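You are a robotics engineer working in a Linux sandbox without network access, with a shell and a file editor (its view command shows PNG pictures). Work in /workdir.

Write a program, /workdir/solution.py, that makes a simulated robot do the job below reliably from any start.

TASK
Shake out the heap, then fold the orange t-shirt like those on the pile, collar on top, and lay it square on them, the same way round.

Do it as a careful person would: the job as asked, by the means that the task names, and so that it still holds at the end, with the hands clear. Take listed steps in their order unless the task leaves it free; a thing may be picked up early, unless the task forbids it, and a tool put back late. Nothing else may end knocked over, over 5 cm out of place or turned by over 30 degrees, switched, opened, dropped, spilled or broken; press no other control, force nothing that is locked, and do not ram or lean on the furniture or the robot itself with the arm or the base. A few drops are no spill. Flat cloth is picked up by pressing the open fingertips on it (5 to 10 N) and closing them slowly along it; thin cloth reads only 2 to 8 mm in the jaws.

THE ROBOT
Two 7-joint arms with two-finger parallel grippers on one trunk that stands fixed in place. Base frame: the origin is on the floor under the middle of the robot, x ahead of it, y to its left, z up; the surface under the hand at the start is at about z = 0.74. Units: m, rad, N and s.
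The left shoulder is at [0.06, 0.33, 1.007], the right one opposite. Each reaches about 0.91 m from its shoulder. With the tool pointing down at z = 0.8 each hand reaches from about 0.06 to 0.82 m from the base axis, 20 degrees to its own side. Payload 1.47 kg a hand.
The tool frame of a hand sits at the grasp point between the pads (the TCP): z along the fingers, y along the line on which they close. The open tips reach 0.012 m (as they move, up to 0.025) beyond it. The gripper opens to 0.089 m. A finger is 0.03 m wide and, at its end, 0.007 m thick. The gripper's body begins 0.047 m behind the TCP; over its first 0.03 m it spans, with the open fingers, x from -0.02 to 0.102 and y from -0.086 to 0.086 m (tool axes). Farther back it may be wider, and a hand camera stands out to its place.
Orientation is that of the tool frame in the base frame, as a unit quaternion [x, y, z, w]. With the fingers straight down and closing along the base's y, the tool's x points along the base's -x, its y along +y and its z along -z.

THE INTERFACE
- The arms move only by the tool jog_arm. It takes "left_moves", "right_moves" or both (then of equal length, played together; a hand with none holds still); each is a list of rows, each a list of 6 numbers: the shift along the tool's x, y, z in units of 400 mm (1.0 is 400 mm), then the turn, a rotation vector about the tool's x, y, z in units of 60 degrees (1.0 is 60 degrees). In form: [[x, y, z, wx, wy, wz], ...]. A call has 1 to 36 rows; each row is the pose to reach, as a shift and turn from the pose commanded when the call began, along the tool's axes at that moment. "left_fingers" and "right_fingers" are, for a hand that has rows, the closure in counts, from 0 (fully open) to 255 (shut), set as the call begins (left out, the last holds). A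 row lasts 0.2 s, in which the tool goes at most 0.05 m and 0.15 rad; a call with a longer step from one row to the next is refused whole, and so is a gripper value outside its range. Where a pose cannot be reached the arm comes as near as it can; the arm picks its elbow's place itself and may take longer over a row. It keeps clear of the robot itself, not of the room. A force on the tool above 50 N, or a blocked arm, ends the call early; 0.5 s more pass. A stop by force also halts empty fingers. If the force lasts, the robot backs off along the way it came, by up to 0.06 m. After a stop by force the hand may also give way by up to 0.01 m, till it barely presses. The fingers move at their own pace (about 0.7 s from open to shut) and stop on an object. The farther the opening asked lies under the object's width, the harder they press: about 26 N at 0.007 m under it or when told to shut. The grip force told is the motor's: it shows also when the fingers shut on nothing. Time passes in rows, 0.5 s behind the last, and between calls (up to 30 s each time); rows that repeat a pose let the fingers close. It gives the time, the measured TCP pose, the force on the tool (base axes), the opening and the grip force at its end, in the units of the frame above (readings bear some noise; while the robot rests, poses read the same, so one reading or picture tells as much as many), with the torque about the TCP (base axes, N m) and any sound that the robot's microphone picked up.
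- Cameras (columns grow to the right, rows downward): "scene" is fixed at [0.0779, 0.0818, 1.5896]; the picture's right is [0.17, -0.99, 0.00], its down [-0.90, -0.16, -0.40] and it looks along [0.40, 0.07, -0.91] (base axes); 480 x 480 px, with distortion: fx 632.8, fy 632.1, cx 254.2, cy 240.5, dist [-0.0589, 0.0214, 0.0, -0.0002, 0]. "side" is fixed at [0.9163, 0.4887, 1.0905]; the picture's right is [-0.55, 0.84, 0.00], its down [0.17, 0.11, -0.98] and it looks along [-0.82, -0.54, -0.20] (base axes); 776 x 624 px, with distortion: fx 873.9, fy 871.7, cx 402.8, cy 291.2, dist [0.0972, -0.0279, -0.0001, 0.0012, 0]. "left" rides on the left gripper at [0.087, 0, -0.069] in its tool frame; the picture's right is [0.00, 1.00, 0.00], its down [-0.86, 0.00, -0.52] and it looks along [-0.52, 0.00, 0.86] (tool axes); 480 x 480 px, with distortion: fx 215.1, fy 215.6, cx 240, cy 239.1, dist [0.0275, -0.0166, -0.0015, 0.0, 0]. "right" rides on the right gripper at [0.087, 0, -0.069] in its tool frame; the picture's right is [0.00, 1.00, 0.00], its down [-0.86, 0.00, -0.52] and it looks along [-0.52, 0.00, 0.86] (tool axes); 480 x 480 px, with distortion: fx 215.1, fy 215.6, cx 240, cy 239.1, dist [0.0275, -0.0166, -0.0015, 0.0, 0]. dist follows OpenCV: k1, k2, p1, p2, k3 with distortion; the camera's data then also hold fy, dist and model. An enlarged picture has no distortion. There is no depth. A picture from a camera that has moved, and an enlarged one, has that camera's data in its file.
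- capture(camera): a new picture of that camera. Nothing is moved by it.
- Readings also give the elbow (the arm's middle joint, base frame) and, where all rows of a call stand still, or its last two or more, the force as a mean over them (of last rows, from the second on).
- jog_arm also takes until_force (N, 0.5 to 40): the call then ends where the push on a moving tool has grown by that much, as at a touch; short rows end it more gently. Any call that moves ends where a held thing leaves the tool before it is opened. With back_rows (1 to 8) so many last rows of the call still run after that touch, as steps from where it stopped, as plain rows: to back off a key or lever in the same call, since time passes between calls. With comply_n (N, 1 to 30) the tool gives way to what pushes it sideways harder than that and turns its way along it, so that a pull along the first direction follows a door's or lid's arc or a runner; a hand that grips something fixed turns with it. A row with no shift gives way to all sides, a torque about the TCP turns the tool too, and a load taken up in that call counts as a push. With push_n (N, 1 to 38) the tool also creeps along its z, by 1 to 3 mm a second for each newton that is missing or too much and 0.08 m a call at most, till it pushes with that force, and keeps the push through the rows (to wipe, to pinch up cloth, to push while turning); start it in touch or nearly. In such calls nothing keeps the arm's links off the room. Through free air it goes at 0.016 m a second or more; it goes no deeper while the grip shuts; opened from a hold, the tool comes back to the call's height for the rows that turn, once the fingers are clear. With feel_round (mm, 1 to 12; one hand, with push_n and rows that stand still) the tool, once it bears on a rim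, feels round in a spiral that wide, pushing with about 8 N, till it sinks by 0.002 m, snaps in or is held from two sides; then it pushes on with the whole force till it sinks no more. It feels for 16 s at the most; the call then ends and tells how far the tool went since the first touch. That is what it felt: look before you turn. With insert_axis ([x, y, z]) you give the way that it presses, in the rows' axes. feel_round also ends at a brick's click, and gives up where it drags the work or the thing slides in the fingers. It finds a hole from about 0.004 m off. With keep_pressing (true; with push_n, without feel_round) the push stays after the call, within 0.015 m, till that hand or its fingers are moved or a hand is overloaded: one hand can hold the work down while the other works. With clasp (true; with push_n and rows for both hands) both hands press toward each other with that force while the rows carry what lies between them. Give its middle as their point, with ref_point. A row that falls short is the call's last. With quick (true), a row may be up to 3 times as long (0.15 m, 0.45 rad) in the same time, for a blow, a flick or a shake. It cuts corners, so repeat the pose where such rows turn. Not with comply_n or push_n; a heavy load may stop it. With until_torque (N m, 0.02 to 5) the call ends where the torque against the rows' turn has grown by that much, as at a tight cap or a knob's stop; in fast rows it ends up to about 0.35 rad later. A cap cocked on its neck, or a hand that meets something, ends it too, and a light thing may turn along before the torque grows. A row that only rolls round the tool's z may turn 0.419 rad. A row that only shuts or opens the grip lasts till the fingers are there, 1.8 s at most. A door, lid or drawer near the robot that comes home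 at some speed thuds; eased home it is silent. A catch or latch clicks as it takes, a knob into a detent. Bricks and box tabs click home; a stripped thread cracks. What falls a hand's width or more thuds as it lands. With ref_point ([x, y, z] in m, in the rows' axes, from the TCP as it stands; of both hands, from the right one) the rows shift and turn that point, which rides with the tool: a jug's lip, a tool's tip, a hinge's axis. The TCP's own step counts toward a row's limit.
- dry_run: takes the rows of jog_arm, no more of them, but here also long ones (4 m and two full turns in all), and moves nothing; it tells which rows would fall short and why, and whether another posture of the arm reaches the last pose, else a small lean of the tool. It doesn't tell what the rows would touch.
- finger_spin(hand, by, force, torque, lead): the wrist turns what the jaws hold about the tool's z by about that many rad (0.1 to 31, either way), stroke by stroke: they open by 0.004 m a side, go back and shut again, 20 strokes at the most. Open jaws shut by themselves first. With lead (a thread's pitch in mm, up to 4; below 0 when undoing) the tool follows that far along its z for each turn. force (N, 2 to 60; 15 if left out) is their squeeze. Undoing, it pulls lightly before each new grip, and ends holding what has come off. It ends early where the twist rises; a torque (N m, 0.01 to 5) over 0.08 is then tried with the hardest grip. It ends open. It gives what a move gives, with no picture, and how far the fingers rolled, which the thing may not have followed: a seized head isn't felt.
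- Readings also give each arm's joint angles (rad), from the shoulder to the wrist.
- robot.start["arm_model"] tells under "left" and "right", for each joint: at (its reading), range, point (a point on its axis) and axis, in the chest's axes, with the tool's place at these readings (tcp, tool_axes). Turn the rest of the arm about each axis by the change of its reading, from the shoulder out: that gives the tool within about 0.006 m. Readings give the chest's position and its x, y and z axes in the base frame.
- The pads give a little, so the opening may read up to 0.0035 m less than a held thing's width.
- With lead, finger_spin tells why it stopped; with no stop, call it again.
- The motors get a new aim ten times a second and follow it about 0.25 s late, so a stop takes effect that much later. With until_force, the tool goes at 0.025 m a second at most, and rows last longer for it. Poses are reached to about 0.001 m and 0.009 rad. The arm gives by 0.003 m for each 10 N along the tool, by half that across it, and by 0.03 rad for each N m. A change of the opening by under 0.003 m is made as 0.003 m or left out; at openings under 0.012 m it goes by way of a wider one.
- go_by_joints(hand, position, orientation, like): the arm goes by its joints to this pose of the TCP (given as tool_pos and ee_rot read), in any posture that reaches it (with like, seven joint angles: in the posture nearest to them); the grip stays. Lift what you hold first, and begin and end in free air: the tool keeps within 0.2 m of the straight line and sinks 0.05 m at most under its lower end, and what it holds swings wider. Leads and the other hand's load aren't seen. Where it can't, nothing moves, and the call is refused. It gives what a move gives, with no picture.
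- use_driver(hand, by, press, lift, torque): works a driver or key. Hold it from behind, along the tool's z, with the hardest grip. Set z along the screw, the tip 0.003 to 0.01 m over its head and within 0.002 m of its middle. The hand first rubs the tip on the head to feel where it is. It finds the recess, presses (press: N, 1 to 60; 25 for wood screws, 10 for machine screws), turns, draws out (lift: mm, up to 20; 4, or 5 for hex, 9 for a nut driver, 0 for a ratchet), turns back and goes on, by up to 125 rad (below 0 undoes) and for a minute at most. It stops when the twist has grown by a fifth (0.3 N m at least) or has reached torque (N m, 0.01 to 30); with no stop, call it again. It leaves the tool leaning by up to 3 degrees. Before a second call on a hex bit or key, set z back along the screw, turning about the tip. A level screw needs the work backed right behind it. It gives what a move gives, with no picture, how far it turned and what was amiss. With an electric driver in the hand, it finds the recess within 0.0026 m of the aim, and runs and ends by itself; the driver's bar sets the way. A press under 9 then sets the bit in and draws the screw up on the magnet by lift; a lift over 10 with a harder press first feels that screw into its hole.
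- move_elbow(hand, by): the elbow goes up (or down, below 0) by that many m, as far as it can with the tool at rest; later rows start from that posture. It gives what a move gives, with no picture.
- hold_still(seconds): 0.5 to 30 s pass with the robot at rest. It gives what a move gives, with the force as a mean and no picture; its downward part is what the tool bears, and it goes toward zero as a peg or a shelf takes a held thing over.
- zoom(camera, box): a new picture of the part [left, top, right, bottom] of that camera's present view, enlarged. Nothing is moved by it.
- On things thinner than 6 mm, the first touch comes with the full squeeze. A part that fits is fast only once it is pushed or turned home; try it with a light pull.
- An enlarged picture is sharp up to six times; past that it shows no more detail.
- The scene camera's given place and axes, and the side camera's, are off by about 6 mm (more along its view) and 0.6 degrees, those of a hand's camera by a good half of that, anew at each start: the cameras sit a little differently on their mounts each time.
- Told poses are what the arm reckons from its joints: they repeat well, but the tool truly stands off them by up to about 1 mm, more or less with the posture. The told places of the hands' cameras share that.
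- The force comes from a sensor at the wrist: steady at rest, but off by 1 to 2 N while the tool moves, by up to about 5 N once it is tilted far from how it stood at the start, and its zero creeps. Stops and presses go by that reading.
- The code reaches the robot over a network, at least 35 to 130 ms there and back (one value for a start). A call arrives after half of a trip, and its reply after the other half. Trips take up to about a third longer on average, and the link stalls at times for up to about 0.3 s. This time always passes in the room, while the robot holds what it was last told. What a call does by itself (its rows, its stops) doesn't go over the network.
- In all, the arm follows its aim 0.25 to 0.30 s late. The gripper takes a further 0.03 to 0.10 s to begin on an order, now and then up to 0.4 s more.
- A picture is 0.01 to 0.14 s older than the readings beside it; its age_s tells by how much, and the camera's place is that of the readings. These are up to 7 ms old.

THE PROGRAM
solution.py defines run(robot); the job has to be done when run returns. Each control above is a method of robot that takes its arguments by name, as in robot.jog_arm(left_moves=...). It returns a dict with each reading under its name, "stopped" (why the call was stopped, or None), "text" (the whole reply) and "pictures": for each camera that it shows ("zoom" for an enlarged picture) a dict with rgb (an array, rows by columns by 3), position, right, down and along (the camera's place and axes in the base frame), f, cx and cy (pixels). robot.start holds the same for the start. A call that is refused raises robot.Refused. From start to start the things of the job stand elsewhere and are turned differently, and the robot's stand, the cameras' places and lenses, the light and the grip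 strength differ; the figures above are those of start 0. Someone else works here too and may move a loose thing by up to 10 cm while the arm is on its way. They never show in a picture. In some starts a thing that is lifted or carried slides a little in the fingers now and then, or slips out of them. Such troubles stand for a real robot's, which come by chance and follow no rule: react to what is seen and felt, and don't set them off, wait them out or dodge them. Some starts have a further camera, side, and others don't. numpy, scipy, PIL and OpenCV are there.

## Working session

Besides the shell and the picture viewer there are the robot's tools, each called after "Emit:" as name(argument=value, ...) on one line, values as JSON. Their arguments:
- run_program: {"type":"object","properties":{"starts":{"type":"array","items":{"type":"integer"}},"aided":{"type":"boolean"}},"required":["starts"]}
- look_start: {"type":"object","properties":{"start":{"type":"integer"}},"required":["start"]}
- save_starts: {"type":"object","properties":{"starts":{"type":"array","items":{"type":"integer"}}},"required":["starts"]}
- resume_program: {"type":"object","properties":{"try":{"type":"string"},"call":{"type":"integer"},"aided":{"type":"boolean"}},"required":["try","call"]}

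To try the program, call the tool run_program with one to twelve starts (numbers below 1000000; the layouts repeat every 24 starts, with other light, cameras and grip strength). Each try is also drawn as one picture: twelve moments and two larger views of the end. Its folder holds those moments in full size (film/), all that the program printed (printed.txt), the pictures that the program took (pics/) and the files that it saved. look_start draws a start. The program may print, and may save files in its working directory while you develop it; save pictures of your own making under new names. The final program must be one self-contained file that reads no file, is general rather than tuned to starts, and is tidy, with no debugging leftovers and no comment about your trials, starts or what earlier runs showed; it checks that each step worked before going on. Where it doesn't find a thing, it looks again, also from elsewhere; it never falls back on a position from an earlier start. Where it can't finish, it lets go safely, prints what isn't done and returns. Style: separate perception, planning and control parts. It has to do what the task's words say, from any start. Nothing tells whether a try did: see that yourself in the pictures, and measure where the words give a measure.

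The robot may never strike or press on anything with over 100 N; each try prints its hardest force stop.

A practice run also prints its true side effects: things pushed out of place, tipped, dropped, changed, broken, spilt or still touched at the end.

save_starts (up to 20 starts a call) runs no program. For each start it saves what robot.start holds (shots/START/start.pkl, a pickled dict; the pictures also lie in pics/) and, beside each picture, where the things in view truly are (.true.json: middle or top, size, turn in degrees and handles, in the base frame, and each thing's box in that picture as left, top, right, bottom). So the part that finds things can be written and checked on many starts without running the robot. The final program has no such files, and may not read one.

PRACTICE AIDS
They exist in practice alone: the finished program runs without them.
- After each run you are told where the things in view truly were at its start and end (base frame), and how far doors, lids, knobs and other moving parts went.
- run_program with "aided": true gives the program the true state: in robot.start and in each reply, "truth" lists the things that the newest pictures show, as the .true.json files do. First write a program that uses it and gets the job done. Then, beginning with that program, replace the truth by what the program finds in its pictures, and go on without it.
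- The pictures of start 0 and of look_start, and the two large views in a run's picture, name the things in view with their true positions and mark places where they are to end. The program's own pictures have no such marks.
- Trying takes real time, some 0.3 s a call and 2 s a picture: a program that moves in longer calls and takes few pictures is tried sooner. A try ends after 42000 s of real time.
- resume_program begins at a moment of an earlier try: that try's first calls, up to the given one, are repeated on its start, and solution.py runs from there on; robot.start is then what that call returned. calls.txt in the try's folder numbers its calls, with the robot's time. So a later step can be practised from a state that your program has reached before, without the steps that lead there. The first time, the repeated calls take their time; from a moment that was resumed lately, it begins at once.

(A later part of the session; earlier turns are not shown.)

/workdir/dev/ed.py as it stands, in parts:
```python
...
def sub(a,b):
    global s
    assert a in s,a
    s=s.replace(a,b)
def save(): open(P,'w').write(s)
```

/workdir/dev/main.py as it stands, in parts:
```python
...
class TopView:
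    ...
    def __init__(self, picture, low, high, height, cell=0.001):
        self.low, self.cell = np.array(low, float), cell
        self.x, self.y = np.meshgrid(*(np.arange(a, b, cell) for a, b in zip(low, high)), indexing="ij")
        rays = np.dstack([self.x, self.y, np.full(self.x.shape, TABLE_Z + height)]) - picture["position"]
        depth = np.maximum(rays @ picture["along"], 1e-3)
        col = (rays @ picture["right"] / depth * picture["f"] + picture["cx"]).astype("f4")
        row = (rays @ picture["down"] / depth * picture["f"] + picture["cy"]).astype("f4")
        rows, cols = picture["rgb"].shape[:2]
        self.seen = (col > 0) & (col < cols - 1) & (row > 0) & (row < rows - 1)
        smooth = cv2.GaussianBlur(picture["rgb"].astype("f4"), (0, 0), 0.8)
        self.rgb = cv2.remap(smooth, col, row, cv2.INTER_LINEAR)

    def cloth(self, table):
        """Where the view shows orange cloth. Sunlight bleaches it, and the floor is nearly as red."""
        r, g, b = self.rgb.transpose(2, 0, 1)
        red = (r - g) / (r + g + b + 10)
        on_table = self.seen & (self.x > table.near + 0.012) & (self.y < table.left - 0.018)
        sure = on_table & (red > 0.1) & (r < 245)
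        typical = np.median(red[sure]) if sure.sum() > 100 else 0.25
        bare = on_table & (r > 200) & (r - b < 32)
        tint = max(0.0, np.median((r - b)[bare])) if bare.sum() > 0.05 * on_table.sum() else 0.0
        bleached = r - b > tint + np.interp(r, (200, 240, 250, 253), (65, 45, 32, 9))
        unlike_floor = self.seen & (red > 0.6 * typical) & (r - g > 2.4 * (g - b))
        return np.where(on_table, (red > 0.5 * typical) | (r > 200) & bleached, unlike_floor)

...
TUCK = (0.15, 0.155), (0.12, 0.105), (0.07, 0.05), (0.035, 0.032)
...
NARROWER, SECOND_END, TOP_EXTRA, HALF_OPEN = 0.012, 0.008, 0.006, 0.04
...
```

```bash
cd /workdir && sed -n 420,1000p dev/main.py
```

```text
def tuck_path(grips, first, out, end):
    """Lifts the fold line in over the shirt till the flap hangs free, and lays it back on the flap."""
    along = unit(grips[first][3])

    def make(hand, inward, height):
        place = grips[hand][:2] - out * inward + along * (-0.002 if hand == first else 0.002)
        return pose(place, height, grips[hand][3], grips[hand][4:] - (hand == first) * SIDE[hand] * 0.5 * perp(along))
    return both(make, (0.02, 0.06), (0.08, 0.13), *TUCK, (end, 0.018))


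TUCK = (0.15, 0.155), (0.12, 0.105), (0.07, 0.05), (0.035, 0.032)
HALF_SPAN, HALF_TILT = 0.033, 0.36


def across(box, hand, along, height, pitch=0.0):
    """One of two hands side by side across the box, their cameras outward and their fingertips inward."""
    side = SIDE[hand]
    lean = pitch * unit(box.angle) - side * HALF_TILT * perp(unit(box.angle))
    return pose(box.at(along, side * HALF_SPAN), height, box.angle + side * (math.pi - pitch * HALF_TILT) / 2, lean)


def pile_lay(pile, top):
    """Draws the doubled shirt onto the pile from the collar's end, the hands pitched as their reach asks."""
    def make(hand, along, height):
        for pitch in np.arange(0.22, 1.0, 0.05):
            if all(norm(wrist(h, across(pile, h, along, top + height, pitch))) < 0.625 for h in HANDS):
                break
        return across(pile, hand, along, top + height, pitch)
    end = pile.length / 2
    return both(make, (end, 0.25), (end + 0.012, 0.215), (0.05, 0.15), (0.04 - end, 0.04), (HALF_OPEN / 4 - end, 0.022))


# ---------------------------------------------------------------- planning: the pile

def awkwardness(pile, top):
    """How far the left arm has to pitch, overreach and twist to lay a shirt on the pile."""
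    far = across(pile, "left", pile.length / 2 + 0.012, top + 0.215, 0.6)
    near = across(pile, "left", -pile.length / 2, top)
    twist = near[3] - heading(near[:2] - SHOULDER["left"][:2])
    return 6 * max(0.0, norm(wrist("left", far)) - 0.625) + max(0.0, twist - 2.95)


def push_offset(pile, goal):
    """Where along the board's side a push from the pile to the goal bears, and how aslant it is."""
    swing = goal.angle - pile.angle
    forward, sideways = Box(pile.centre, pile.angle + swing / 2).local(goal.centre)
    slant = forward / max(abs(sideways), 0.01)
    return 0.15 ** 2 * swing / math.copysign(max(abs(sideways), 0.01), sideways) - (pile.width / 2 + BOARD_RIM) * slant, slant


def pile_stand(pile, top, strip, table):
    """The place for the pile, one push away and clear of the strip, that suits both hands best."""
    best, least = pile, awkwardness(pile, top)
    limit = strip.corners()[:, 1].min() - 0.015
    for distance, way, swing in itertools.product(np.arange(0.05, 0.4, 0.015), np.arange(-0.6, 0.81, 0.1),
                                                  np.arange(-0.3, 0.31, 0.075)):
        goal = pile._replace(centre=pile.centre + distance * perp(unit(way)), angle=pile.angle + swing)
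        offset, slant = push_offset(pile, goal)
        board = goal.corners(BOARD_RIM)
        if abs(offset) < 0.07 and abs(slant) < 0.4 and board[:, 1].max() < limit and board[:, 0].min() > table.near:
            cost = awkwardness(goal, top) + 0.02 + 0.3 * distance + 0.15 * abs(swing) + 0.1 * abs(slant)
            if cost < least:
                best, least = goal, cost
    return best


def push_path(pile, goal):
    """Makes the poses of two open fingers that push the board's side, on the line of the push."""
    swing = goal.angle - pile.angle
    side = math.copysign(1, pile.local(goal.centre)[1])
    half = pile.width / 2 + BOARD_RIM
    offset = np.clip(push_offset(pile, goal)[0], -0.06, 0.06)

    def make(part, clear=0.0, height=0.0):
        box = Box(pile.centre + (goal.centre - pile.centre) * part, pile.angle + swing * part)
        lean = -0.3 * perp(unit(box.angle)) * (side < 0)
        place = box.at(offset, -side * (half + 0.015 + clear))
        return pose(place, height - 0.008, box.angle - side * math.pi / 2, lean)
    while not in_reach("right", make(0, 0.02)) and offset > -0.06:
        offset -= 0.005
    return make


# ---------------------------------------------------------------- control

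class Arms:
    """Moves the hands by fingertip poses, and pinches."""

    def __init__(self, robot):
        self.robot, self.reply = robot, robot.start
        self.at = {hand: self.measured(hand) for hand in HANDS}

    def force(self, hand):
        return np.array(self.reply[hand + "_force"])

    def gap(self, hand):
        return self.reply[hand + "_finger_gap"]

    def joints(self, hand):
        return self.reply[hand + "_joint angles"]

    def measured(self, hand):
        """The hand's pose, its yaw counted in the turn that the wrist stands in."""
        axes = Rotation.from_quat(self.reply[hand + "_ee_rot"]).as_matrix()
        fingers = axes[:, 2]
        tip = np.array(self.reply[hand + "_tool_pos"]) + TIP * fingers
        lean = fingers[:2] / max(norm(fingers[:2]), 1e-9) * math.acos(min(1.0, -fingers[2]))
        yaw = heading(turn([-lean[1], lean[0], 0]) @ axes[:, 0])
        rough = heading(tip - SHOULDER[hand]) + SIDE[hand] * self.joints(hand)[6]
        return np.array([*tip, rough + wrap(yaw - rough), *lean])

    def rows(self, hand, path):
        origin, back = tcp(self.at[hand]), tool_axes(self.at[hand]).T
        shifts = [back @ (tcp(p) - origin) / 0.4 for p in path]
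        turns = [Rotation.from_matrix(back @ tool_axes(p)).as_rotvec() / (math.pi / 3) for p in path]
        return np.hstack([shifts, turns]).tolist()

    def play(self, paths, opening=None, **options):
        """Runs paths of equal length, one pose a row."""
        for start in range(0, len(next(iter(paths.values()))), 36):
            part = {hand: path[start:start + 36] for hand, path in paths.items()}
            call = {hand + "_moves": self.rows(hand, path) for hand, path in part.items()}
            if opening is not None:
                call.update({hand + "_fingers": round(255 * (1 - opening / OPEN)) for hand in part})
            self.reply = self.robot.jog_arm(**call, **options)
            stopped, short = self.reply["stopped"], "out of reach" in self.reply["text"]
            missed = False
            for hand, path in part.items():
                error = self.measured(hand) - path[-1]
                off = norm(error[:3]) > 0.008 and norm(self.force(hand)) < 4
                self.at[hand] = self.measured(hand) if stopped or short or off else path[-1]
                missed |= short and (norm(error[:3]) > 0.05 or norm(error[4:]) > 0.4)
            if stopped and "left the tool" in stopped:
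                raise Slipped("the cloth slipped out of a hand")
            if missed:
                raise Trouble("an arm could not reach")
            if stopped and "until_force" not in options:
                raise Trouble("an arm was stopped: " + stopped)
            if stopped:
                return

    def move(self, goals, opening=None, step=0.047, level=False, **options):
        """Takes the hands together through their poses, leaning them where the reach asks for it."""
        goals = {hand: np.atleast_2d(goal) for hand, goal in goals.items()}

        def rows_between(a, b):
            shift = max(norm(tcp(a[hand]) - tcp(b[hand])) for hand in goals)
            swing = max(Rotation.from_matrix(tool_axes(a[hand]).T @ tool_axes(b[hand])).magnitude() for hand in goals)
            return max(shift / step, swing / 0.14)

        def split(a, b):
            half = {hand: (a[hand] + b[hand]) / 2 for hand in goals}
            return [b] if rows_between(a, b) < 1.05 else split(a, half) + split(half, b)

        rows = [{hand: self.at[hand] for hand in goals}]
        last = rows[0]
        for k in range(max(map(len, goals.values()))):
            goal = {hand: path[min(k, len(path) - 1)] for hand, path in goals.items()}
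            count = max(1, math.ceil(rows_between(last, goal)))
            for part in np.arange(1, count + 1) / count:
                rows += split(rows[-1], {hand: reaching(hand, last[hand] + (goal[hand] - last[hand]) * part, level)
                                         for hand in goals})
            last = goal
        self.play({hand: [row[hand] for row in rows[1:]] for hand in goals}, opening, **options)

    def grip(self, hands, opening, rows=1):
        self.play({hand: [self.at[hand]] * rows for hand in hands}, opening)

    def right_elbows(self, hands):
        """Brings an elbow that has drifted sideways back above its arm, where it can't meet the other."""
        for hand in hands:
            if abs(self.joints(hand)[2]) > 0.6:
                p = self.at[hand]
                try:
                    self.reply = self.robot.go_by_joints(
                        hand=hand, position=tcp(p).tolist(), like=upright_posture(hand, p),
                        orientation=Rotation.from_matrix(tool_axes(p)).as_quat().tolist())
                except self.robot.Refused:
                    continue
                self.at[hand] = self.measured(hand)

    def pinch(self, grips, opening, above=0.07, thickness=0.0):
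        """Presses the open fingertips on the cloth and shuts them along it."""
        def raised(p, height):
            return shifted(p, up=height + thickness + 0.013 * abs(tool_axes(p)[2, 0]) + (0.04 - opening) / 10)
        self.move({hand: reaching(hand, raised(p, above)) for hand, p in grips.items()}, opening)
        self.right_elbows(grips)
        free = {hand: self.force(hand)[2] for hand in grips}
        self.move({hand: [raised(p, 0.014), raised(p, 0.0)] for hand, p in grips.items()})
        for _ in range(4):
            press = {hand: self.force(hand)[2] - free[hand] for hand in grips}
            wrong = [hand for hand in grips if not 2.8 < press[hand] < 12]
            if not wrong:
                break
            self.move({hand: shifted(self.at[hand], up=(press[hand] - 6) * 0.0004) for hand in wrong})
        self.grip(grips, 0.0, rows=2)
        if min(self.gap(hand) for hand in grips) < 0.0015:
            raise Slipped("a pinch caught no cloth")

    def pinch_in_line(self, grips, first, opening):
        """Pinches two places one behind the other: the near hand goes first and rolls out of the way."""
        second = OTHER[first]
        self.move({first: shifted(grips[first], SIDE[first] * 0.12 * Y, 0.2),
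                   second: shifted(grips[second], SIDE[second] * 0.3 * Y - 0.12 * X, 0.2)})
        self.pinch({first: grips[first]}, opening)
        self.move({first: pose(grips[first], 0.012, grips[first][3], grips[first][4:] - SIDE[first] * 0.5 * Y)})
        self.pinch({second: grips[second]}, opening)

    def shake(self, tension, give):
        """Draws the cloth taut between the hands and shakes it. Returns half the way between them."""
        if (self.force("right") - self.force("left"))[1] / 2 < 0.6 * tension:
            self.move({hand: shifted(self.at[hand], SIDE[hand] * give * Y) for hand in HANDS}, until_force=tension)
        self.play({hand: [reaching(hand, shifted(self.at[hand], up=up)) for up in (0.06, -0.03, 0.06, -0.03, 0.0)]
                   for hand in HANDS}, quick=True)
        return (self.at["left"][1] - self.at["right"][1]) / 2

    def picture(self, hand, box=(90, 0, 390, 300)):
        return self.robot.zoom(camera=hand, box=list(box))["pictures"]["zoom"]

    def look(self, place, height):
        """A picture from the right hand above the place, with the left hand out of the way."""
        goals = {"left": parked("left", place), "right": view_pose(place, height)}
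        self.move({hand: [shifted(self.at[hand], up=max(0.0, TABLE_Z + 0.13 - self.at[hand][2])), goal]
                   for hand, goal in goals.items()})
        self.right_elbows(HANDS)
        return self.picture("right")


# ---------------------------------------------------------------- the job

class Job:
    """The steps of the job, each checked in a picture."""

    def __init__(self, robot):
        self.arms = Arms(robot)
        self.table = self.pile = self.site = None
        self.top = 0.053

    def cloth_at(self, place, height=0.48, level=0.005):
        """The patch of cloth nearest to the place."""
        picture = self.arms.look(place, height)
        blobs = TopView(picture, place - 0.33, place + 0.33, level).blobs(self.table)
        if not blobs:
            raise Trouble("the shirt is not to be seen")
        return min(blobs, key=lambda blob: norm(blob.centre - place))

    def survey(self):
        """Finds the table and the pile, and returns where the shirt lies."""
        self.arms.move({hand: view_pose(np.array([0.53, y]), 0.54) for hand, y in zip(HANDS, (0.25, -0.33))}, OPEN)
        view = overview({hand: self.arms.picture(hand, (0, 0, 480, 480)) for hand in HANDS})
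        self.table = find_table(view)
        blobs = sorted(view.blobs(self.table)[:2], key=squareness)
        if len(blobs) < 2:
            raise Trouble("the heap and the pile are not both to be seen")
        self.see_pile(blobs[1].centre)
        self.site = plan_site(self.table, self.pile)
        return blobs[0].centre

    def see_pile(self, place):
        self.pile = folded_box(self.cloth_at(place, 0.40, self.top - 0.008))

    def shake_by_ends(self, heap):
        arms = self.arms
        grips = end_grips(loose_ends(heap))
        arms.move({hand: shifted(p, SIDE[hand] * 0.08 * Y, 0.23) for hand, p in grips.items()})
        arms.pinch(grips, 0.04, above=0.13)
        middle = np.array([self.site.sideways[0] - 0.04, self.site.flat[1]])
        arms.move({hand: [shifted(arms.at[hand], up=0.08), hung_by_ends(hand, middle, 0.40, 0, 0.2)] for hand in HANDS})
        arms.move(sideways_lay(self.site, middle, arms.shake(2.5, 0.05)))
        arms.grip(HANDS, 0.03)
        arms.move({"left": [shifted(arms.at["left"], 0.04 * Y, 0.05), shifted(arms.at["left"], 0.25 * Y, 0.17)],
                   "right": [shifted(arms.at["right"], up=0.05), shifted(arms.at["right"], -0.1 * (X + Y), 0.2)]})
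        return self.cloth_at(self.site.sideways - 0.13 * Y)

    def shake_by_hem(self, hem):
        arms = self.arms
        grips = hem_grips(hem)
        if hem.angle < -0.8:
            arms.pinch_in_line(grips, "right", 0.032)
        else:
            arms.move({hand: shifted(p, SIDE[hand] * 0.05 * Y, 0.2) for hand, p in grips.items()})
            arms.pinch(grips, 0.032)
        make, half = hung_by_hem(hem, grips), hem.width / 2 - 0.024
        start, middle = hem.at(0.12, 0), np.array([0.5, self.site.flat[1]])
        arms.move(both(make, *((start + (middle - start) * k, 0.18 + 0.3 * k, k, half) for k in np.linspace(0, 1, 5))))
        arms.move(flat_lay(self.site, make, arms.shake(1.5, 0.03)))
        arms.grip(HANDS, 0.042)
        return self.cloth_at(self.site.flat + 0.2 * X)

    def fold_under(self, body, side, line, end):
        """Folds one side under along a line of the body; the fold ends that far inside of where it was."""
        arms = self.arms
        out = side * perp(unit(body.angle))
        grips, first = line_grips(body.at(0.032 - body.length / 2, line), body.at(body.length / 2 - 0.063, line))
        arms.pinch_in_line(grips, first, 0.04)
        arms.move(tuck_path(grips, first, out, end))
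        for hand in (OTHER[first], first):
            lean = 0.45 if hand == first or side == SIDE[hand] else 0.0
            p = pose(grips[hand][:2] - out * (end - 0.002), 0.008 + 0.012 * lean, body.angle, grips[hand][4:] - out * lean)
            arms.move({hand: p})
            arms.grip([hand], 0.02)
            away = shifted(grips[hand], -0.05 * SIDE[OTHER[hand]] * Y, 0.1) if hand == first else \
                shifted(grips[hand], SIDE[hand] * 0.38 * Y - 0.12 * X, 0.2)
            arms.move({hand: [shifted(p, 0.035 * out, 0.008), shifted(p, 0.035 * out, 0.05), away]})
        return self.cloth_at(body.centre - out * min(end, 0.0))

    def fold_sides(self, body):
        """Returns the strip that is left."""
        width = self.pile.width - NARROWER
        blob = self.fold_under(body, 1, width / 2, min(FIRST_END, body.centre[1] + 0.028 - self.site.strip))
        box = box_round(blob.outline, body.angle)
        box = box_round(blob.outline, body.angle + side_line(blob, box, 1, -0.4, 0.35)[0])
        blob = self.fold_under(box, -1, side_line(blob, box, 1, -0.4, 0.35)[1] - width, SECOND_END)
        return strip_box(blob, box.angle)

    def push_pile(self, goal):
        make = push_path(self.pile, goal)
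        self.arms.move({"right": [make(0, 0.02, 0.2), make(0, 0.02)]}, OPEN, level=True)
        self.arms.move({"right": [make(part) for part in np.linspace(0, 1, 5)]}, step=0.025, level=True)
        self.arms.move({"right": [make(1, 0.02), make(1, 0.02, 0.14)]}, level=True)
        self.see_pile(goal.centre)

    def lay_on_pile(self, strip):
        arms = self.arms
        spine = -TOP_EXTRA
        grips = {hand: reaching(hand, across(strip, hand, spine, 0.0), level=True) for hand in HANDS}
        arms.move({hand: shifted(p, SIDE[hand] * 0.08 * Y, 0.2) for hand, p in grips.items()})
        arms.pinch(grips, HALF_OPEN, thickness=0.002)
        path = pile_lay(self.pile, self.top)
        arms.move({hand: [shifted(arms.at[hand], up=0.3), path[hand][0]] for hand in HANDS})
        arms.move(path)
        arms.grip(HANDS, 0.025)
        back = -0.035 * unit(self.pile.angle)
        arms.move({hand: [shifted(arms.at[hand], back, 0.015), shifted(arms.at[hand], back + SIDE[hand] * 0.03 * Y, 0.1)]
                   for hand in HANDS})
        self.top += 0.02
        arms.look(self.pile.centre, 0.40)

    def do(self):
        heap = self.cloth_at(self.survey(), 0.33, 0.003)
        hem = find_hem(self.shake_by_ends(heap), Y)
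        if hem is None:
            raise Trouble("the hem did not come free")
        blob = self.shake_by_hem(hem)
        body = flat_shirt(blob)
        if body is None and find_hem(blob, -X):
            body = flat_shirt(self.shake_by_hem(find_hem(blob, -X)))
        if body is None:
            raise Trouble("the shirt does not lie flat")
        strip = self.fold_sides(body)
        self.see_pile(self.pile.centre)
        home = self.pile
        stand = pile_stand(self.pile, self.top, strip, self.table)
        if stand is not self.pile:
            self.push_pile(stand)
        self.lay_on_pile(strip)
        if norm(self.pile.centre - home.centre) > 0.02:
            self.push_pile(home)


FIRST_END = 0.0
NARROWER, SECOND_END, TOP_EXTRA, HALF_OPEN = 0.012, 0.008, 0.006, 0.04


def run(robot):
    try:
        Job(robot).do()
    except (Trouble, robot.Refused) as why:
        print("Not done:", why)
```

```bash
cd /workdir && cat dev/wrap.py && cat mk2.sh && cat dev/x19.py && cat dev/lay.py && cat dev/ed.py && cat dev/t4.py && cat dev/fin.py && cat dev/st.sh && cat dev/fake2.py; nproc; free -g
```

```text
# ================= practice wrapper
import inspect as _inspect, pickle as _pickle, traceback as _tb


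def _say(*a):
    with open('log.txt', 'a') as f:
        print(*a, file=f)


def _r(v, n=3):
    return np.round(np.array(v, float), n).tolist()


class _Proxy:
    def __init__(s, robot):
        s._r, s.start, s.Refused, s.n, s.k = robot, robot.start, robot.Refused, 0, 0
        s.side = 'side' in robot.start['pictures']
        s.film = True

    def _where(s):
        names = [f.function for f in _inspect.stack()[2:12] if f.filename == __file__ and not f.function.startswith(('<', '_'))]
        return '/'.join(n for n in names[::-1] if n not in ('run', 'do', 'play', 'call'))

    def snap(s, tag, cams):
        cams = [c for c in cams if c != 'side' or s.side]
        for cam in cams:
            if cam == 'side' and not s.side:
                continue
            s.n += 1
            p = s._r.capture(camera=cam)['pictures'][cam]
            cv2.imwrite(f'{tag}_{cam}.jpg', p['rgb'][..., ::-1])

    def __getattr__(s, name):
        def call(**k):
            w = s._where()
            try:
                r = getattr(s._r, name)(**k)
            except s._r.Refused as e:
                _say('REFUSED', name, w, str(e)[:200]); raise
            s.n += 1
            if name in ('zoom', 'capture'):
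                s.k += 1
                p = r['pictures'].get('zoom') or r['pictures'][k['camera']]
                _pickle.dump((p, r.get('truth')), open(f'v{s.k:02d}.pkl', 'wb'))
                _say(f'{s.n} PIC v{s.k:02d}', w, [(x['name'], _r(x['centre']), _r(x['size']) if 'size' in x else '') for x in r.get('truth') or [] if 'orange' in x['name']])
                return r
            line = f"{s.n} t{r['t']:.0f} {w} {name if name != 'jog_arm' else ''}"
            for h in HANDS:
                if h + '_moves' in k or k.get('hand') == h:
                    q = r[h + '_joint angles']
                    line += f" |{h[0].upper()} {_r(r[h + '_tool_pos'])} F{_r(r[h + '_force'], 0)} g{r[h + '_finger_gap'] * 1000:.1f} q3 {q[2]:.1f} q7 {q[6]:.1f}"
            _say(line)
            if r['stopped'] or 'reach' in r['text'] or 'meet' in r['text']:
                _say('   STOP', r['stopped'], '|', ' '.join(l for l in r['text'].splitlines() if not l.startswith(('left_', 'right_', 't:', 'chest')))[:300])
            if s.film and name == 'jog_arm' and (min(r['left_finger_gap'], r['right_finger_gap']) < 0.03) and 'look' not in w:
                s.snap(f'f{s.n:03d}', ['scene', 'side'])
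            return r
        return call


def _layout(robot):
    j = _r(robot.start['left_joint angles'] + robot.start['right_joint angles'], 2)
    for x in robot.start.get('truth') or []:
        if x['name'] == 'orange t-shirt':
            return min(LAY, key=lambda n: norm(np.array(LAY[n]['c']) - x['centre'][:2]))


def _trace(cls, *names):
    for name in names:
        def make(f, name=name):
            def traced(*a, **k):
                out = f(*a, **k)
                show = out
                if isinstance(out, Blob):
                    show = ('blob', _r(out.centre), round(out.area, 4))
                elif isinstance(out, Box):
                    show = ('box', _r(out.centre), _r(out[1:]))
                _say('  =', name, show, [('box', _r(x.centre), _r(x[1:])) for x in a if isinstance(x, Box)])
                return out
            return traced
        if cls is None:
            globals()[name] = make(globals()[name])
        else:
            setattr(cls, name, make(getattr(cls, name)))


def run(robot):
    n = _layout(robot)
    globals().update(VARIANTS.get(n, {}))
    _say('layout', n, VARIANTS.get(n))
    _trace(None, *TRACE)
    proxy = _Proxy(robot)
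    try:
        EXPERIMENT(proxy)
        _say('END ok')
    except Exception:
        _say('TROUBLE', _tb.format_exc()[-700:])
    try:
        proxy.snap('end', ['scene', 'side'])
    except Exception:
        pass


TRACE = ['find_table', 'plan_site', 'folded_box', 'find_hem', 'flat_shirt', 'strip_box', 'pile_stand']
VARIANTS = {}


def EXPERIMENT(robot):
    Job(robot).do()


def _after_lay(job):
    arms, pile = job.arms, job.pile
    arms.robot.film = False
    try:
        arms.move({h: shifted(arms.at[h], up=0.05) for h in HANDS})
        arms.move({h: pose(pile.at(0, SIDE[h] * 0.2), 0.13, pile.angle + SIDE[h] * 1.57, -SIDE[h] * 0.45 * perp(unit(pile.angle))) for h in HANDS}, OPEN)
        for h in HANDS:
            arms.robot.n += 1
            cv2.imwrite(f'sideview_{h}.jpg', arms.robot._r.zoom(camera=h, box=[90, 20, 390, 320])['pictures']['zoom']['rgb'][..., ::-1])
        arms.move({h: shifted(arms.at[h], up=0.1) for h in HANDS})
    except (Trouble, arms.robot.Refused) as e:
        _say('sideview failed', e)


_look = Arms.look


def _look2(self, place, height):
    fr = _inspect.stack()[1]
    if fr.function == 'lay_on_pile':
        _after_lay(fr.frame.f_locals['self'])
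    return _look(self, place, height)


Arms.look = _look2
#!/bin/bash
cat dev/main.py dev/lay.py dev/wrap.py "$@" > solution.py; python3 -m py_compile solution.py
VARIANTS = {}
for ns, v in (((0, 5, 11, 13), (0.033, 0.36)), ((2, 4, 9, 22), (0.044, 0.3)), ((7, 8, 14, 16), (0.055, 0.24))):
    for n in ns:
        VARIANTS[n] = dict(HALF_SPAN=v[0], HALF_TILT=v[1])
LAY={0:{'near':0.26,'left':0.27,'pile':[0.497,-0.347],'pyaw':0.192,'s2':[0.482,0.158],'s3':[0.329,0.023],'c':[0.394,0.091]},1:{'near':0.45,'left':0.06,'pile':[0.67,-0.54],'pyaw':0.0,'s2':[0.68,-0.074],'s3':[0.507,-0.184],'c':[0.583,-0.126]},2:{'near':0.35,'left':0.12,'pile':[0.553,-0.487],'pyaw':-0.506,'s2':[0.583,-0.015],'s3':[0.4,-0.107],'c':[0.481,-0.057]},3:{'near':0.3,'left':0.11,'pile':[0.52,-0.49],'pyaw':0.0,'s2':[0.596,-0.022],'s3':[0.425,-0.134],'c':[0.5,-0.076]},4:{'near':0.22,'left':0.11,'pile':[0.415,-0.535],'pyaw':0.279,'s2':[0.469,-0.023],'s3':[0.31,-0.152],'c':[0.378,-0.086]},5:{'near':0.4,'left':0.22,'pile':[0.62,-0.38],'pyaw':0.0,'s2':[0.722,0.157],'s3':[0.569,0.022],'c':[0.634,0.09]},6:{'near':0.4,'left':0.12,'pile':[0.578,-0.485],'pyaw':-0.035,'s2':[0.655,-0.033],'s3':[0.454,-0.066],'c':[0.545,-0.043]},7:{'near':0.22,'left':0.12,'pile':[0.435,-0.423],'pyaw':-0.175,'s2':[0.544,-0.047],'s3':[0.341,-0.07],'c':[0.434,-0.052]},8:{'near':0.3,'left':0.12,'pile':[0.52,-0.48],'pyaw':0.0,'s2':[0.619,-0.017],'s3':[0.436,-0.107],'c':[0.517,-0.058]},9:{'near':0.26,'left':0.16,'pile':[0.494,-0.485],'pyaw':-0.052,'s2':[0.514,0.113],'s3':[0.357,-0.016],'c':[0.424,0.049]},10:{'near':0.35,'left':0.07,'pile':[0.565,-0.483],'pyaw':0.297,'s2':[0.696,-0.024],'s3':[0.537,-0.153],'c':[0.605,-0.088]},11:{'near':0.4,'left':0.12,'pile':[0.651,-0.478],'pyaw':-0.297,'s2':[0.698,0.059],'s3':[0.519,-0.04],'c':[0.598,0.012]},12:{'near':0.3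,'left':0.06,'pile':[0.524,-0.505],'pyaw':-0.471,'s2':[0.652,-0.015],'s3':[0.463,-0.09],'c':[0.547,-0.048]},13:{'near':0.3,'left':0.12,'pile':[0.551,-0.483],'pyaw':-0.419,'s2':[0.582,0.004],'s3':[0.458,-0.158],'c':[0.509,-0.079]},14:{'near':0.31,'left':0.11,'pile':[0.509,-0.467],'pyaw':-0.297,'s2':[0.57,-0.062],'s3':[0.375,-0.122],'c':[0.463,-0.087]},15:{'near':0.4,'left':0.21,'pile':[0.62,-0.39],'pyaw':0.0,'s2':[0.695,0.151],'s3':[0.562,-0.004],'c':[0.617,0.073]},16:{'near':0.25,'left':0.17,'pile':[0.497,-0.404],'pyaw':0.262,'s2':[0.571,0.106],'s3':[0.4,-0.006],'c':[0.475,0.053]},17:{'near':0.3,'left':0.01,'pile':[0.493,-0.583],'pyaw':-0.105,'s2':[0.538,-0.044],'s3':[0.385,-0.179],'c':[0.45,-0.111]},18:{'near':0.3,'left':0.02,'pile':[0.534,-0.53],'pyaw':0.332,'s2':[0.504,-0.077],'s3':[0.329,-0.182],'c':[0.406,-0.127]},19:{'near':0.4,'left':0.51,'pile':[0.622,-0.086],'pyaw':0.279,'s2':[0.688,0.453],'s3':[0.537,0.316],'c':[0.601,0.385]},20:{'near':0.25,'left':0.04,'pile':[0.435,-0.588],'pyaw':0.279,'s2':[0.503,-0.1],'s3':[0.31,-0.168],'c':[0.396,-0.129]},21:{'near':0.35,'left':0.01,'pile':[0.601,-0.629],'pyaw':0.035,'s2':[0.573,-0.076],'s3':[0.398,-0.18],'c':[0.475,-0.125]},22:{'near':0.4,'left':0.06,'pile':[0.63,-0.511],'pyaw':-0.14,'s2':[0.726,-0.092],'s3':[0.541,-0.178],'c':[0.623,-0.131]},23:{'near':0.25,'left':0.06,'pile':[0.567,-0.474],'pyaw':0.105,'s2':[0.463,-0.039],'s3':[0.318,-0.184],'c':[0.379,-0.111]}}
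P='/workdir/dev/main.py'
s=open(P).read()
def rep(a,b,new):
    global s
    i=s.index(a); j=s.index(b,i); s=s[:i]+new+s[j:]
def sub(a,b):
    global s
    assert a in s,a
    s=s.replace(a,b)
def save(): open(P,'w').write(s)
import sys,pickle,glob
sys.path.insert(0,'/workdir/dev')
from main import *; from lay import LAY
for d in sorted(glob.glob('/workdir/runs/01[69]_start*')):
    n=int(d.split('start')[1])%24; L=LAY[n]; T=Table(L['near'],L['left']); o=[]
    for v in (3,5,6,8,10):
        try: p,t=pickle.load(open(f'{d}/v{v:02d}.pkl','rb'))
        except FileNotFoundError: continue
        s=[x for x in t if x['name']=='orange t-shirt']; P=[x for x in t if x['name'].startswith('folded')]
        pile=v in(3,10); c=np.array((max(P,key=lambda x:x['centre'][2]) if pile else s[0])['centre'][:2])
        b=min(TopView(p,c-.33,c+.33,.045 if pile else .005).blobs(T),key=lambda b:norm(b.centre-c))
        if pile: B=folded_box(b); o.append(('P',np.round((B.centre-c)*1000).astype(int).tolist(),round(B.length,3),round(B.width,3)))
        if v==5: h=find_hem(b,Y); o.append(('H',h and round(h.width,3)))
        if v==6: h=flat_shirt(b); o.append(('F',h and (round(h.length,3),round(h.width,3))))
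        if v==8: h=strip_box(b,0.); o.append(('S',round(h.angle,2),round(h.length,3),round(h.width,3)))
    print(d[14:],str(o).replace('np.float64','').replace("'",''))
import sys,pickle,glob,numpy as np,math
for d in sys.argv[1:]:
    fs=sorted(glob.glob(d+'/v*.pkl')); p,t=pickle.load(open(fs[-1],'rb'))
    s=[x for x in t if x['name']=='orange t-shirt']; P=[x for x in t if x['name'].startswith('folded')]
    if not s or not P: continue
    s=s[0];P=max(P,key=lambda x:x['centre'][2]); a=math.radians(P['yaw']+90); M=np.array([[math.cos(a),-math.sin(a)],[math.sin(a),math.cos(a)]])
    f=lambda q:' '.join('(%d,%d,%d)'%(*((np.array(v[:2])-P['centre'][:2])@M*1000),v[2]*1000-793) for v in q)
    print(d.split('/')[-1],'c',f([s['centre']]),'top',round(s['top_z']*1000-793),'corners',f(s['corners']),'hem',f(s['own_corners'][:2]),'cuff',f(s['own_corners'][2:]),'neck',f([s['neck']]),s['lies_open'])
#!/bin/bash
# st.sh run : one line of trouble per start
for d in $(ls -d /workdir/runs/$1_start* | sort -V); do echo "${d##*/} $(grep -c PIC $d/log.txt) pics; $(grep -E '^END|Trouble:|Slipped:|Error' $d/log.txt | cut -c1-120)"; grep -B1 -E "STOP|REFUSED" $d/log.txt | grep -v "^--" | paste - - | grep -v "as much as was asked" | sed 's/EXPERIMENT.//;s/|[LR] .*STOP//;s/left joints allow.*//' | cut -c1-260; done
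"""kinematic stand-in with a drawn world: catches python errors and over-long rows in main.py"""
import sys,os,pickle,glob,math,numpy as np,cv2,inspect
sys.path.insert(0,'/workdir/dev'); from fake import Fake; from lay import LAY
sys.path.insert(0,'/workdir'); import solution as S
def shirt(hem,ang,w=.305,l=.43,left=True,right=True,cut=(None,None)):
    B=S.Box(np.array(hem),ang); a=cut[0] or w/2; b=cut[1] or w/2
    P=[(0,a)]+([(l-.17,a),(l-.19,a+.04),(l-.11,a+.08)] if left else [])+[(l-.03,a),(l,.05),(l,-.05),(l-.03,-b)]+([(l-.11,-b-.08),(l-.19,-b-.04),(l-.17,-b)] if right else [])+[(0,-b)]
    return np.array([B.at(*p) for p in P])
def pile(c,a):
    B=S.Box(np.array(c),a); return np.array([B.at(*p) for p in ((-.11,.09),(.085,.09),(.11,.03),(.11,-.03),(.085,-.09),(-.11,-.09))])
class F(Fake):
    def __init__(s,n):
        super().__init__(n); L=LAY[n%24]; s.pile=(L['pile'],L['pyaw']); s.cloth=None; s.folds=0
    def jog_arm(s,**k):
        r=super().jog_arm(**k); r['stopped']=None
        for h in S.HANDS:
            fr=[f.frame.f_locals['self'] for f in inspect.stack() if f.function=='play']
            if fr:
                p=fr[0].at[h]
        return r
    def zoom(s,camera,box):
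        st={f.function:f.frame.f_locals for f in inspect.stack()}
        if 'cloth_at' not in st and 'see_pile' not in st: return super().zoom(camera,box)
        job=(st.get('cloth_at') or st['see_pile'])['self']; L=LAY[s.n%24]
        if 'push_pile' in st: g=st['push_pile']['goal']; s.pile=(g.centre,g.angle)
        if 'fold_under' in st:
            v=st['fold_under']; b=v['body']; s.folds+=1
            y=min(b.centre[1],job.site.strip); s.cloth=shirt((job.site.flat[0],y),0,left=False,right=s.folds==1,cut=(.087,None if s.folds==1 else .087))
        elif 'shake_by_hem' in st: s.cloth=shirt(job.site.flat,0.02)
        elif 'shake_by_ends' in st: s.cloth=shirt(job.site.sideways,-1.55,l=.32,left=False,right=False)
        elif s.cloth is None:
            a,b=np.array(L['s2']),np.array(L['s3']); B=S.Box((a+b)/2,S.heading(a-b))
            s.cloth=np.array([B.at(*p) for p in ((.105,0),(.07,.05),(0,.08),(-.07,.06),(-.105,0),(-.06,-.05),(0,-.08),(.07,-.05))])
        if 'lay_on_pile' in st: s.cloth=np.zeros((3,2))+5
        from scipy.spatial.transform import Rotation as R
        M=R.from_quat(s.st[camera+'_ee_rot']).as_matrix(); pos=s.st[camera+'_tool_pos']+M@[.087,0,-.069]
        k=480/(box[2]-box[0]); p=dict(position=pos,right=M@[0,1,0],down=M@[-.857,0,-.515],along=M@[-.515,0,.857],f=215*k,cx=(240-box[0])*k,cy=(240-box[1])*k)
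        im=np.zeros((480,480,3),'u1')+np.array([110,120,135],'u1')
        for P,z in ((s.cloth,.745),(pile(*s.pile),.785)):
            d=np.c_[P,np.full(len(P),z)]-pos; dz=d@p['along']
            if dz.min()>0.02: cv2.fillPoly(im,[np.c_[d@p['right']/dz*p['f']+p['cx'],d@p['down']/dz*p['f']+p['cy']].round().astype('i4')],(200,95,70))
        p['rgb']=im; return dict(s.st,pictures={'zoom':p})
    def capture(s,camera): return dict(s.st,pictures={camera:s.start['pictures']['scene']})
def measured(self,hand,orig=S.Arms.measured):
    p=orig(self,hand)
    if hasattr(self,'want'): p[3]=self.want.get(hand,p[3])+S.wrap(p[3]-self.want.get(hand,p[3]))
    return p
if __name__=='__main__':
    os.makedirs('/tmp/f',exist_ok=True); os.chdir('/tmp/f')
    import importlib
    for n in sys.argv[1:]:
        importlib.reload(S); open('log.txt','w'); f=F(int(n)); S.run(f); L=open('log.txt').read()
        print(n,round(f.st['t']),L[L.find('TROUBLE'):][-400:] if 'TROUBLE' in L else 'ok')
2
               total        used        free      shared  buff/cache   available
Mem:               3           0           3           0           0           3
Swap:              0           0           0
```

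```bash
cd /workdir && cat > /tmp/e.py <<'E'
import sys; sys.path.insert(0,'/workdir/dev')
from ed import *
sub('''        self.low, self.cell = np.array(low, float), cell
''','''        self.low, self.cell, self.height = np.array(low, float), cell, height
''')
sub('''        bleached = r - b > tint + np.interp(r, (200, 240, 250, 253), (65, 45, 32, 9))
''','''        faintest = 32 if self.height > 0.02 else 9      # the pile's board is faintly warm too
        bleached = r - b > tint + np.interp(r, (200, 240, 250, 253), (65, 45, 32, faintest))
''')
save()
E
python3 /tmp/e.py; python3 dev/t4.py
```

```text
016_start0 [(P, [1, -2], (0.224), (0.185)), (H, 0.311), (F, (0.424, 0.307)), (S, (0.0), (0.447), (0.185)), (P, [1, -1], (0.223), (0.185))]
016_start11 [(P, [-1, 0], (0.219), (0.18))]
016_start13 [(P, [-3, -1], (0.218), (0.18)), (H, 0.304), (F, (0.427, 0.3)), (S, (0.03), (0.441), (0.182)), (P, [-3, -2], (0.218), (0.18))]
016_start14 [(P, [-8, 0], (0.212), (0.175))]
016_start16 [(P, [-2, 0], (0.219), (0.181))]
016_start2 [(P, [2, 4], (0.221), (0.183)), (H, 0.305)]
016_start22 [(P, [0, 0], (0.219), (0.182))]
016_start4 [(P, [-2, 6], (0.22), (0.181)), (H, 0.294), (F, (0.419, 0.302)), (S, (0.04), (0.441), (0.174)), (P, [-1, 7], (0.22), (0.182))]
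016_start5 [(P, [6, 0], (0.22), (0.183))]
016_start7 [(P, [0, 2], (0.219), (0.18)), (H, 0.293), (F, (0.406, 0.318)), (S, (-0.0), (0.441), (0.172)), (P, [-1, 1], (0.219), (0.18))]
016_start8 [(P, [0, 1], (0.221), (0.183))]
016_start9 [(P, [-10, 3], (0.217), (0.179)), (H, 0.301), (F, (0.409, 0.315)), (S, (0.07), (0.439), (0.168)), (P, [-10, 3], (0.218), (0.18))]
019_start0 [(P, [1, -2], (0.224), (0.185)), (H, 0.314), (F, (0.419, 0.308)), (S, (0.01), (0.441), (0.182)), (P, [1, -1], (0.223), (0.185))]
019_start11 [(P, [-1, 0], (0.219), (0.181)), (H, 0.309), (F, (0.418, 0.305)), (S, (0.05), (0.44), (0.176)), (P, [-2, 0], (0.219), (0.181))]
019_start13 [(P, [-3, -1], (0.218), (0.18)), (H, 0.303), (F, (0.412, 0.315)), (S, (-0.01), (0.444), (0.184)), (P, [-3, -1], (0.218), (0.18))]
019_start14 [(P, [-8, 0], (0.212), (0.175)), (H, 0.296), (F, (0.41, 0.288)), (S, (-0.07), (0.426), (0.165)), (P, [-8, 0], (0.213), (0.175))]
019_start16 [(P, [-2, 0], (0.219), (0.181)), (H, 0.307), (F, (0.419, 0.315))]
019_start2 [(P, [1, 4], (0.221), (0.183)), (H, 0.3), (F, (0.42, 0.313)), (S, (0.0), (0.434), (0.177)), (P, [0, 2], (0.221), (0.183))]
019_start22 [(P, [0, 0], (0.218), (0.181)), (H, 0.305), (F, (0.412, 0.294))]
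019_start4 [(P, [-2, 6], (0.22), (0.181))]
019_start5 [(P, [6, 0], (0.22), (0.183)), (H, 0.31)]
019_start7 [(P, [-1, 2], (0.218), (0.18)), (H, 0.301), (F, (0.413, 0.296)), (S, (0.08), (0.444), (0.17)), (P, [-1, 2], (0.218), (0.18))]
019_start8 [(P, [0, 2], (0.222), (0.183)), (H, 0.31), (F, (0.418, 0.307)), (S, (-0.01), (0.44), (0.177)), (P, [0, 1], (0.221), (0.183))]
019_start9 [(P, [-10, 3], (0.217), (0.179)), (H, 0.301), (F, (0.41, 0.319)), (S, (-0.02), (0.437), (0.171)), (P, [-10, 3], (0.217), (0.179))]
```

```bash
cd /workdir && cat > dev/x20.py <<'E'
VARIANTS = {n: {} for n in range(24)}
for n in (1, 6, 15, 20):
    VARIANTS[n].update(TUCK=((0.15,0.16),(0.115,0.13),(0.05,0.065),(0.008,0.024)))
for n in (6, 10, 17, 23):
    VARIANTS[n].update(HALF_OPEN=0.052)
E
./mk2.sh dev/x20.py && python3 dev/fake2.py 0 1 3 6 10 12 15 17 18 20 21 23
```

```text
0 260 ok
1 171 ok
3 176 ok
6 178 ok
10 185 ok
12 197 ok
15 170 ok
17 173 ok
18 181 ok
20 234 ok
21 210 ok
23 191 ok
```

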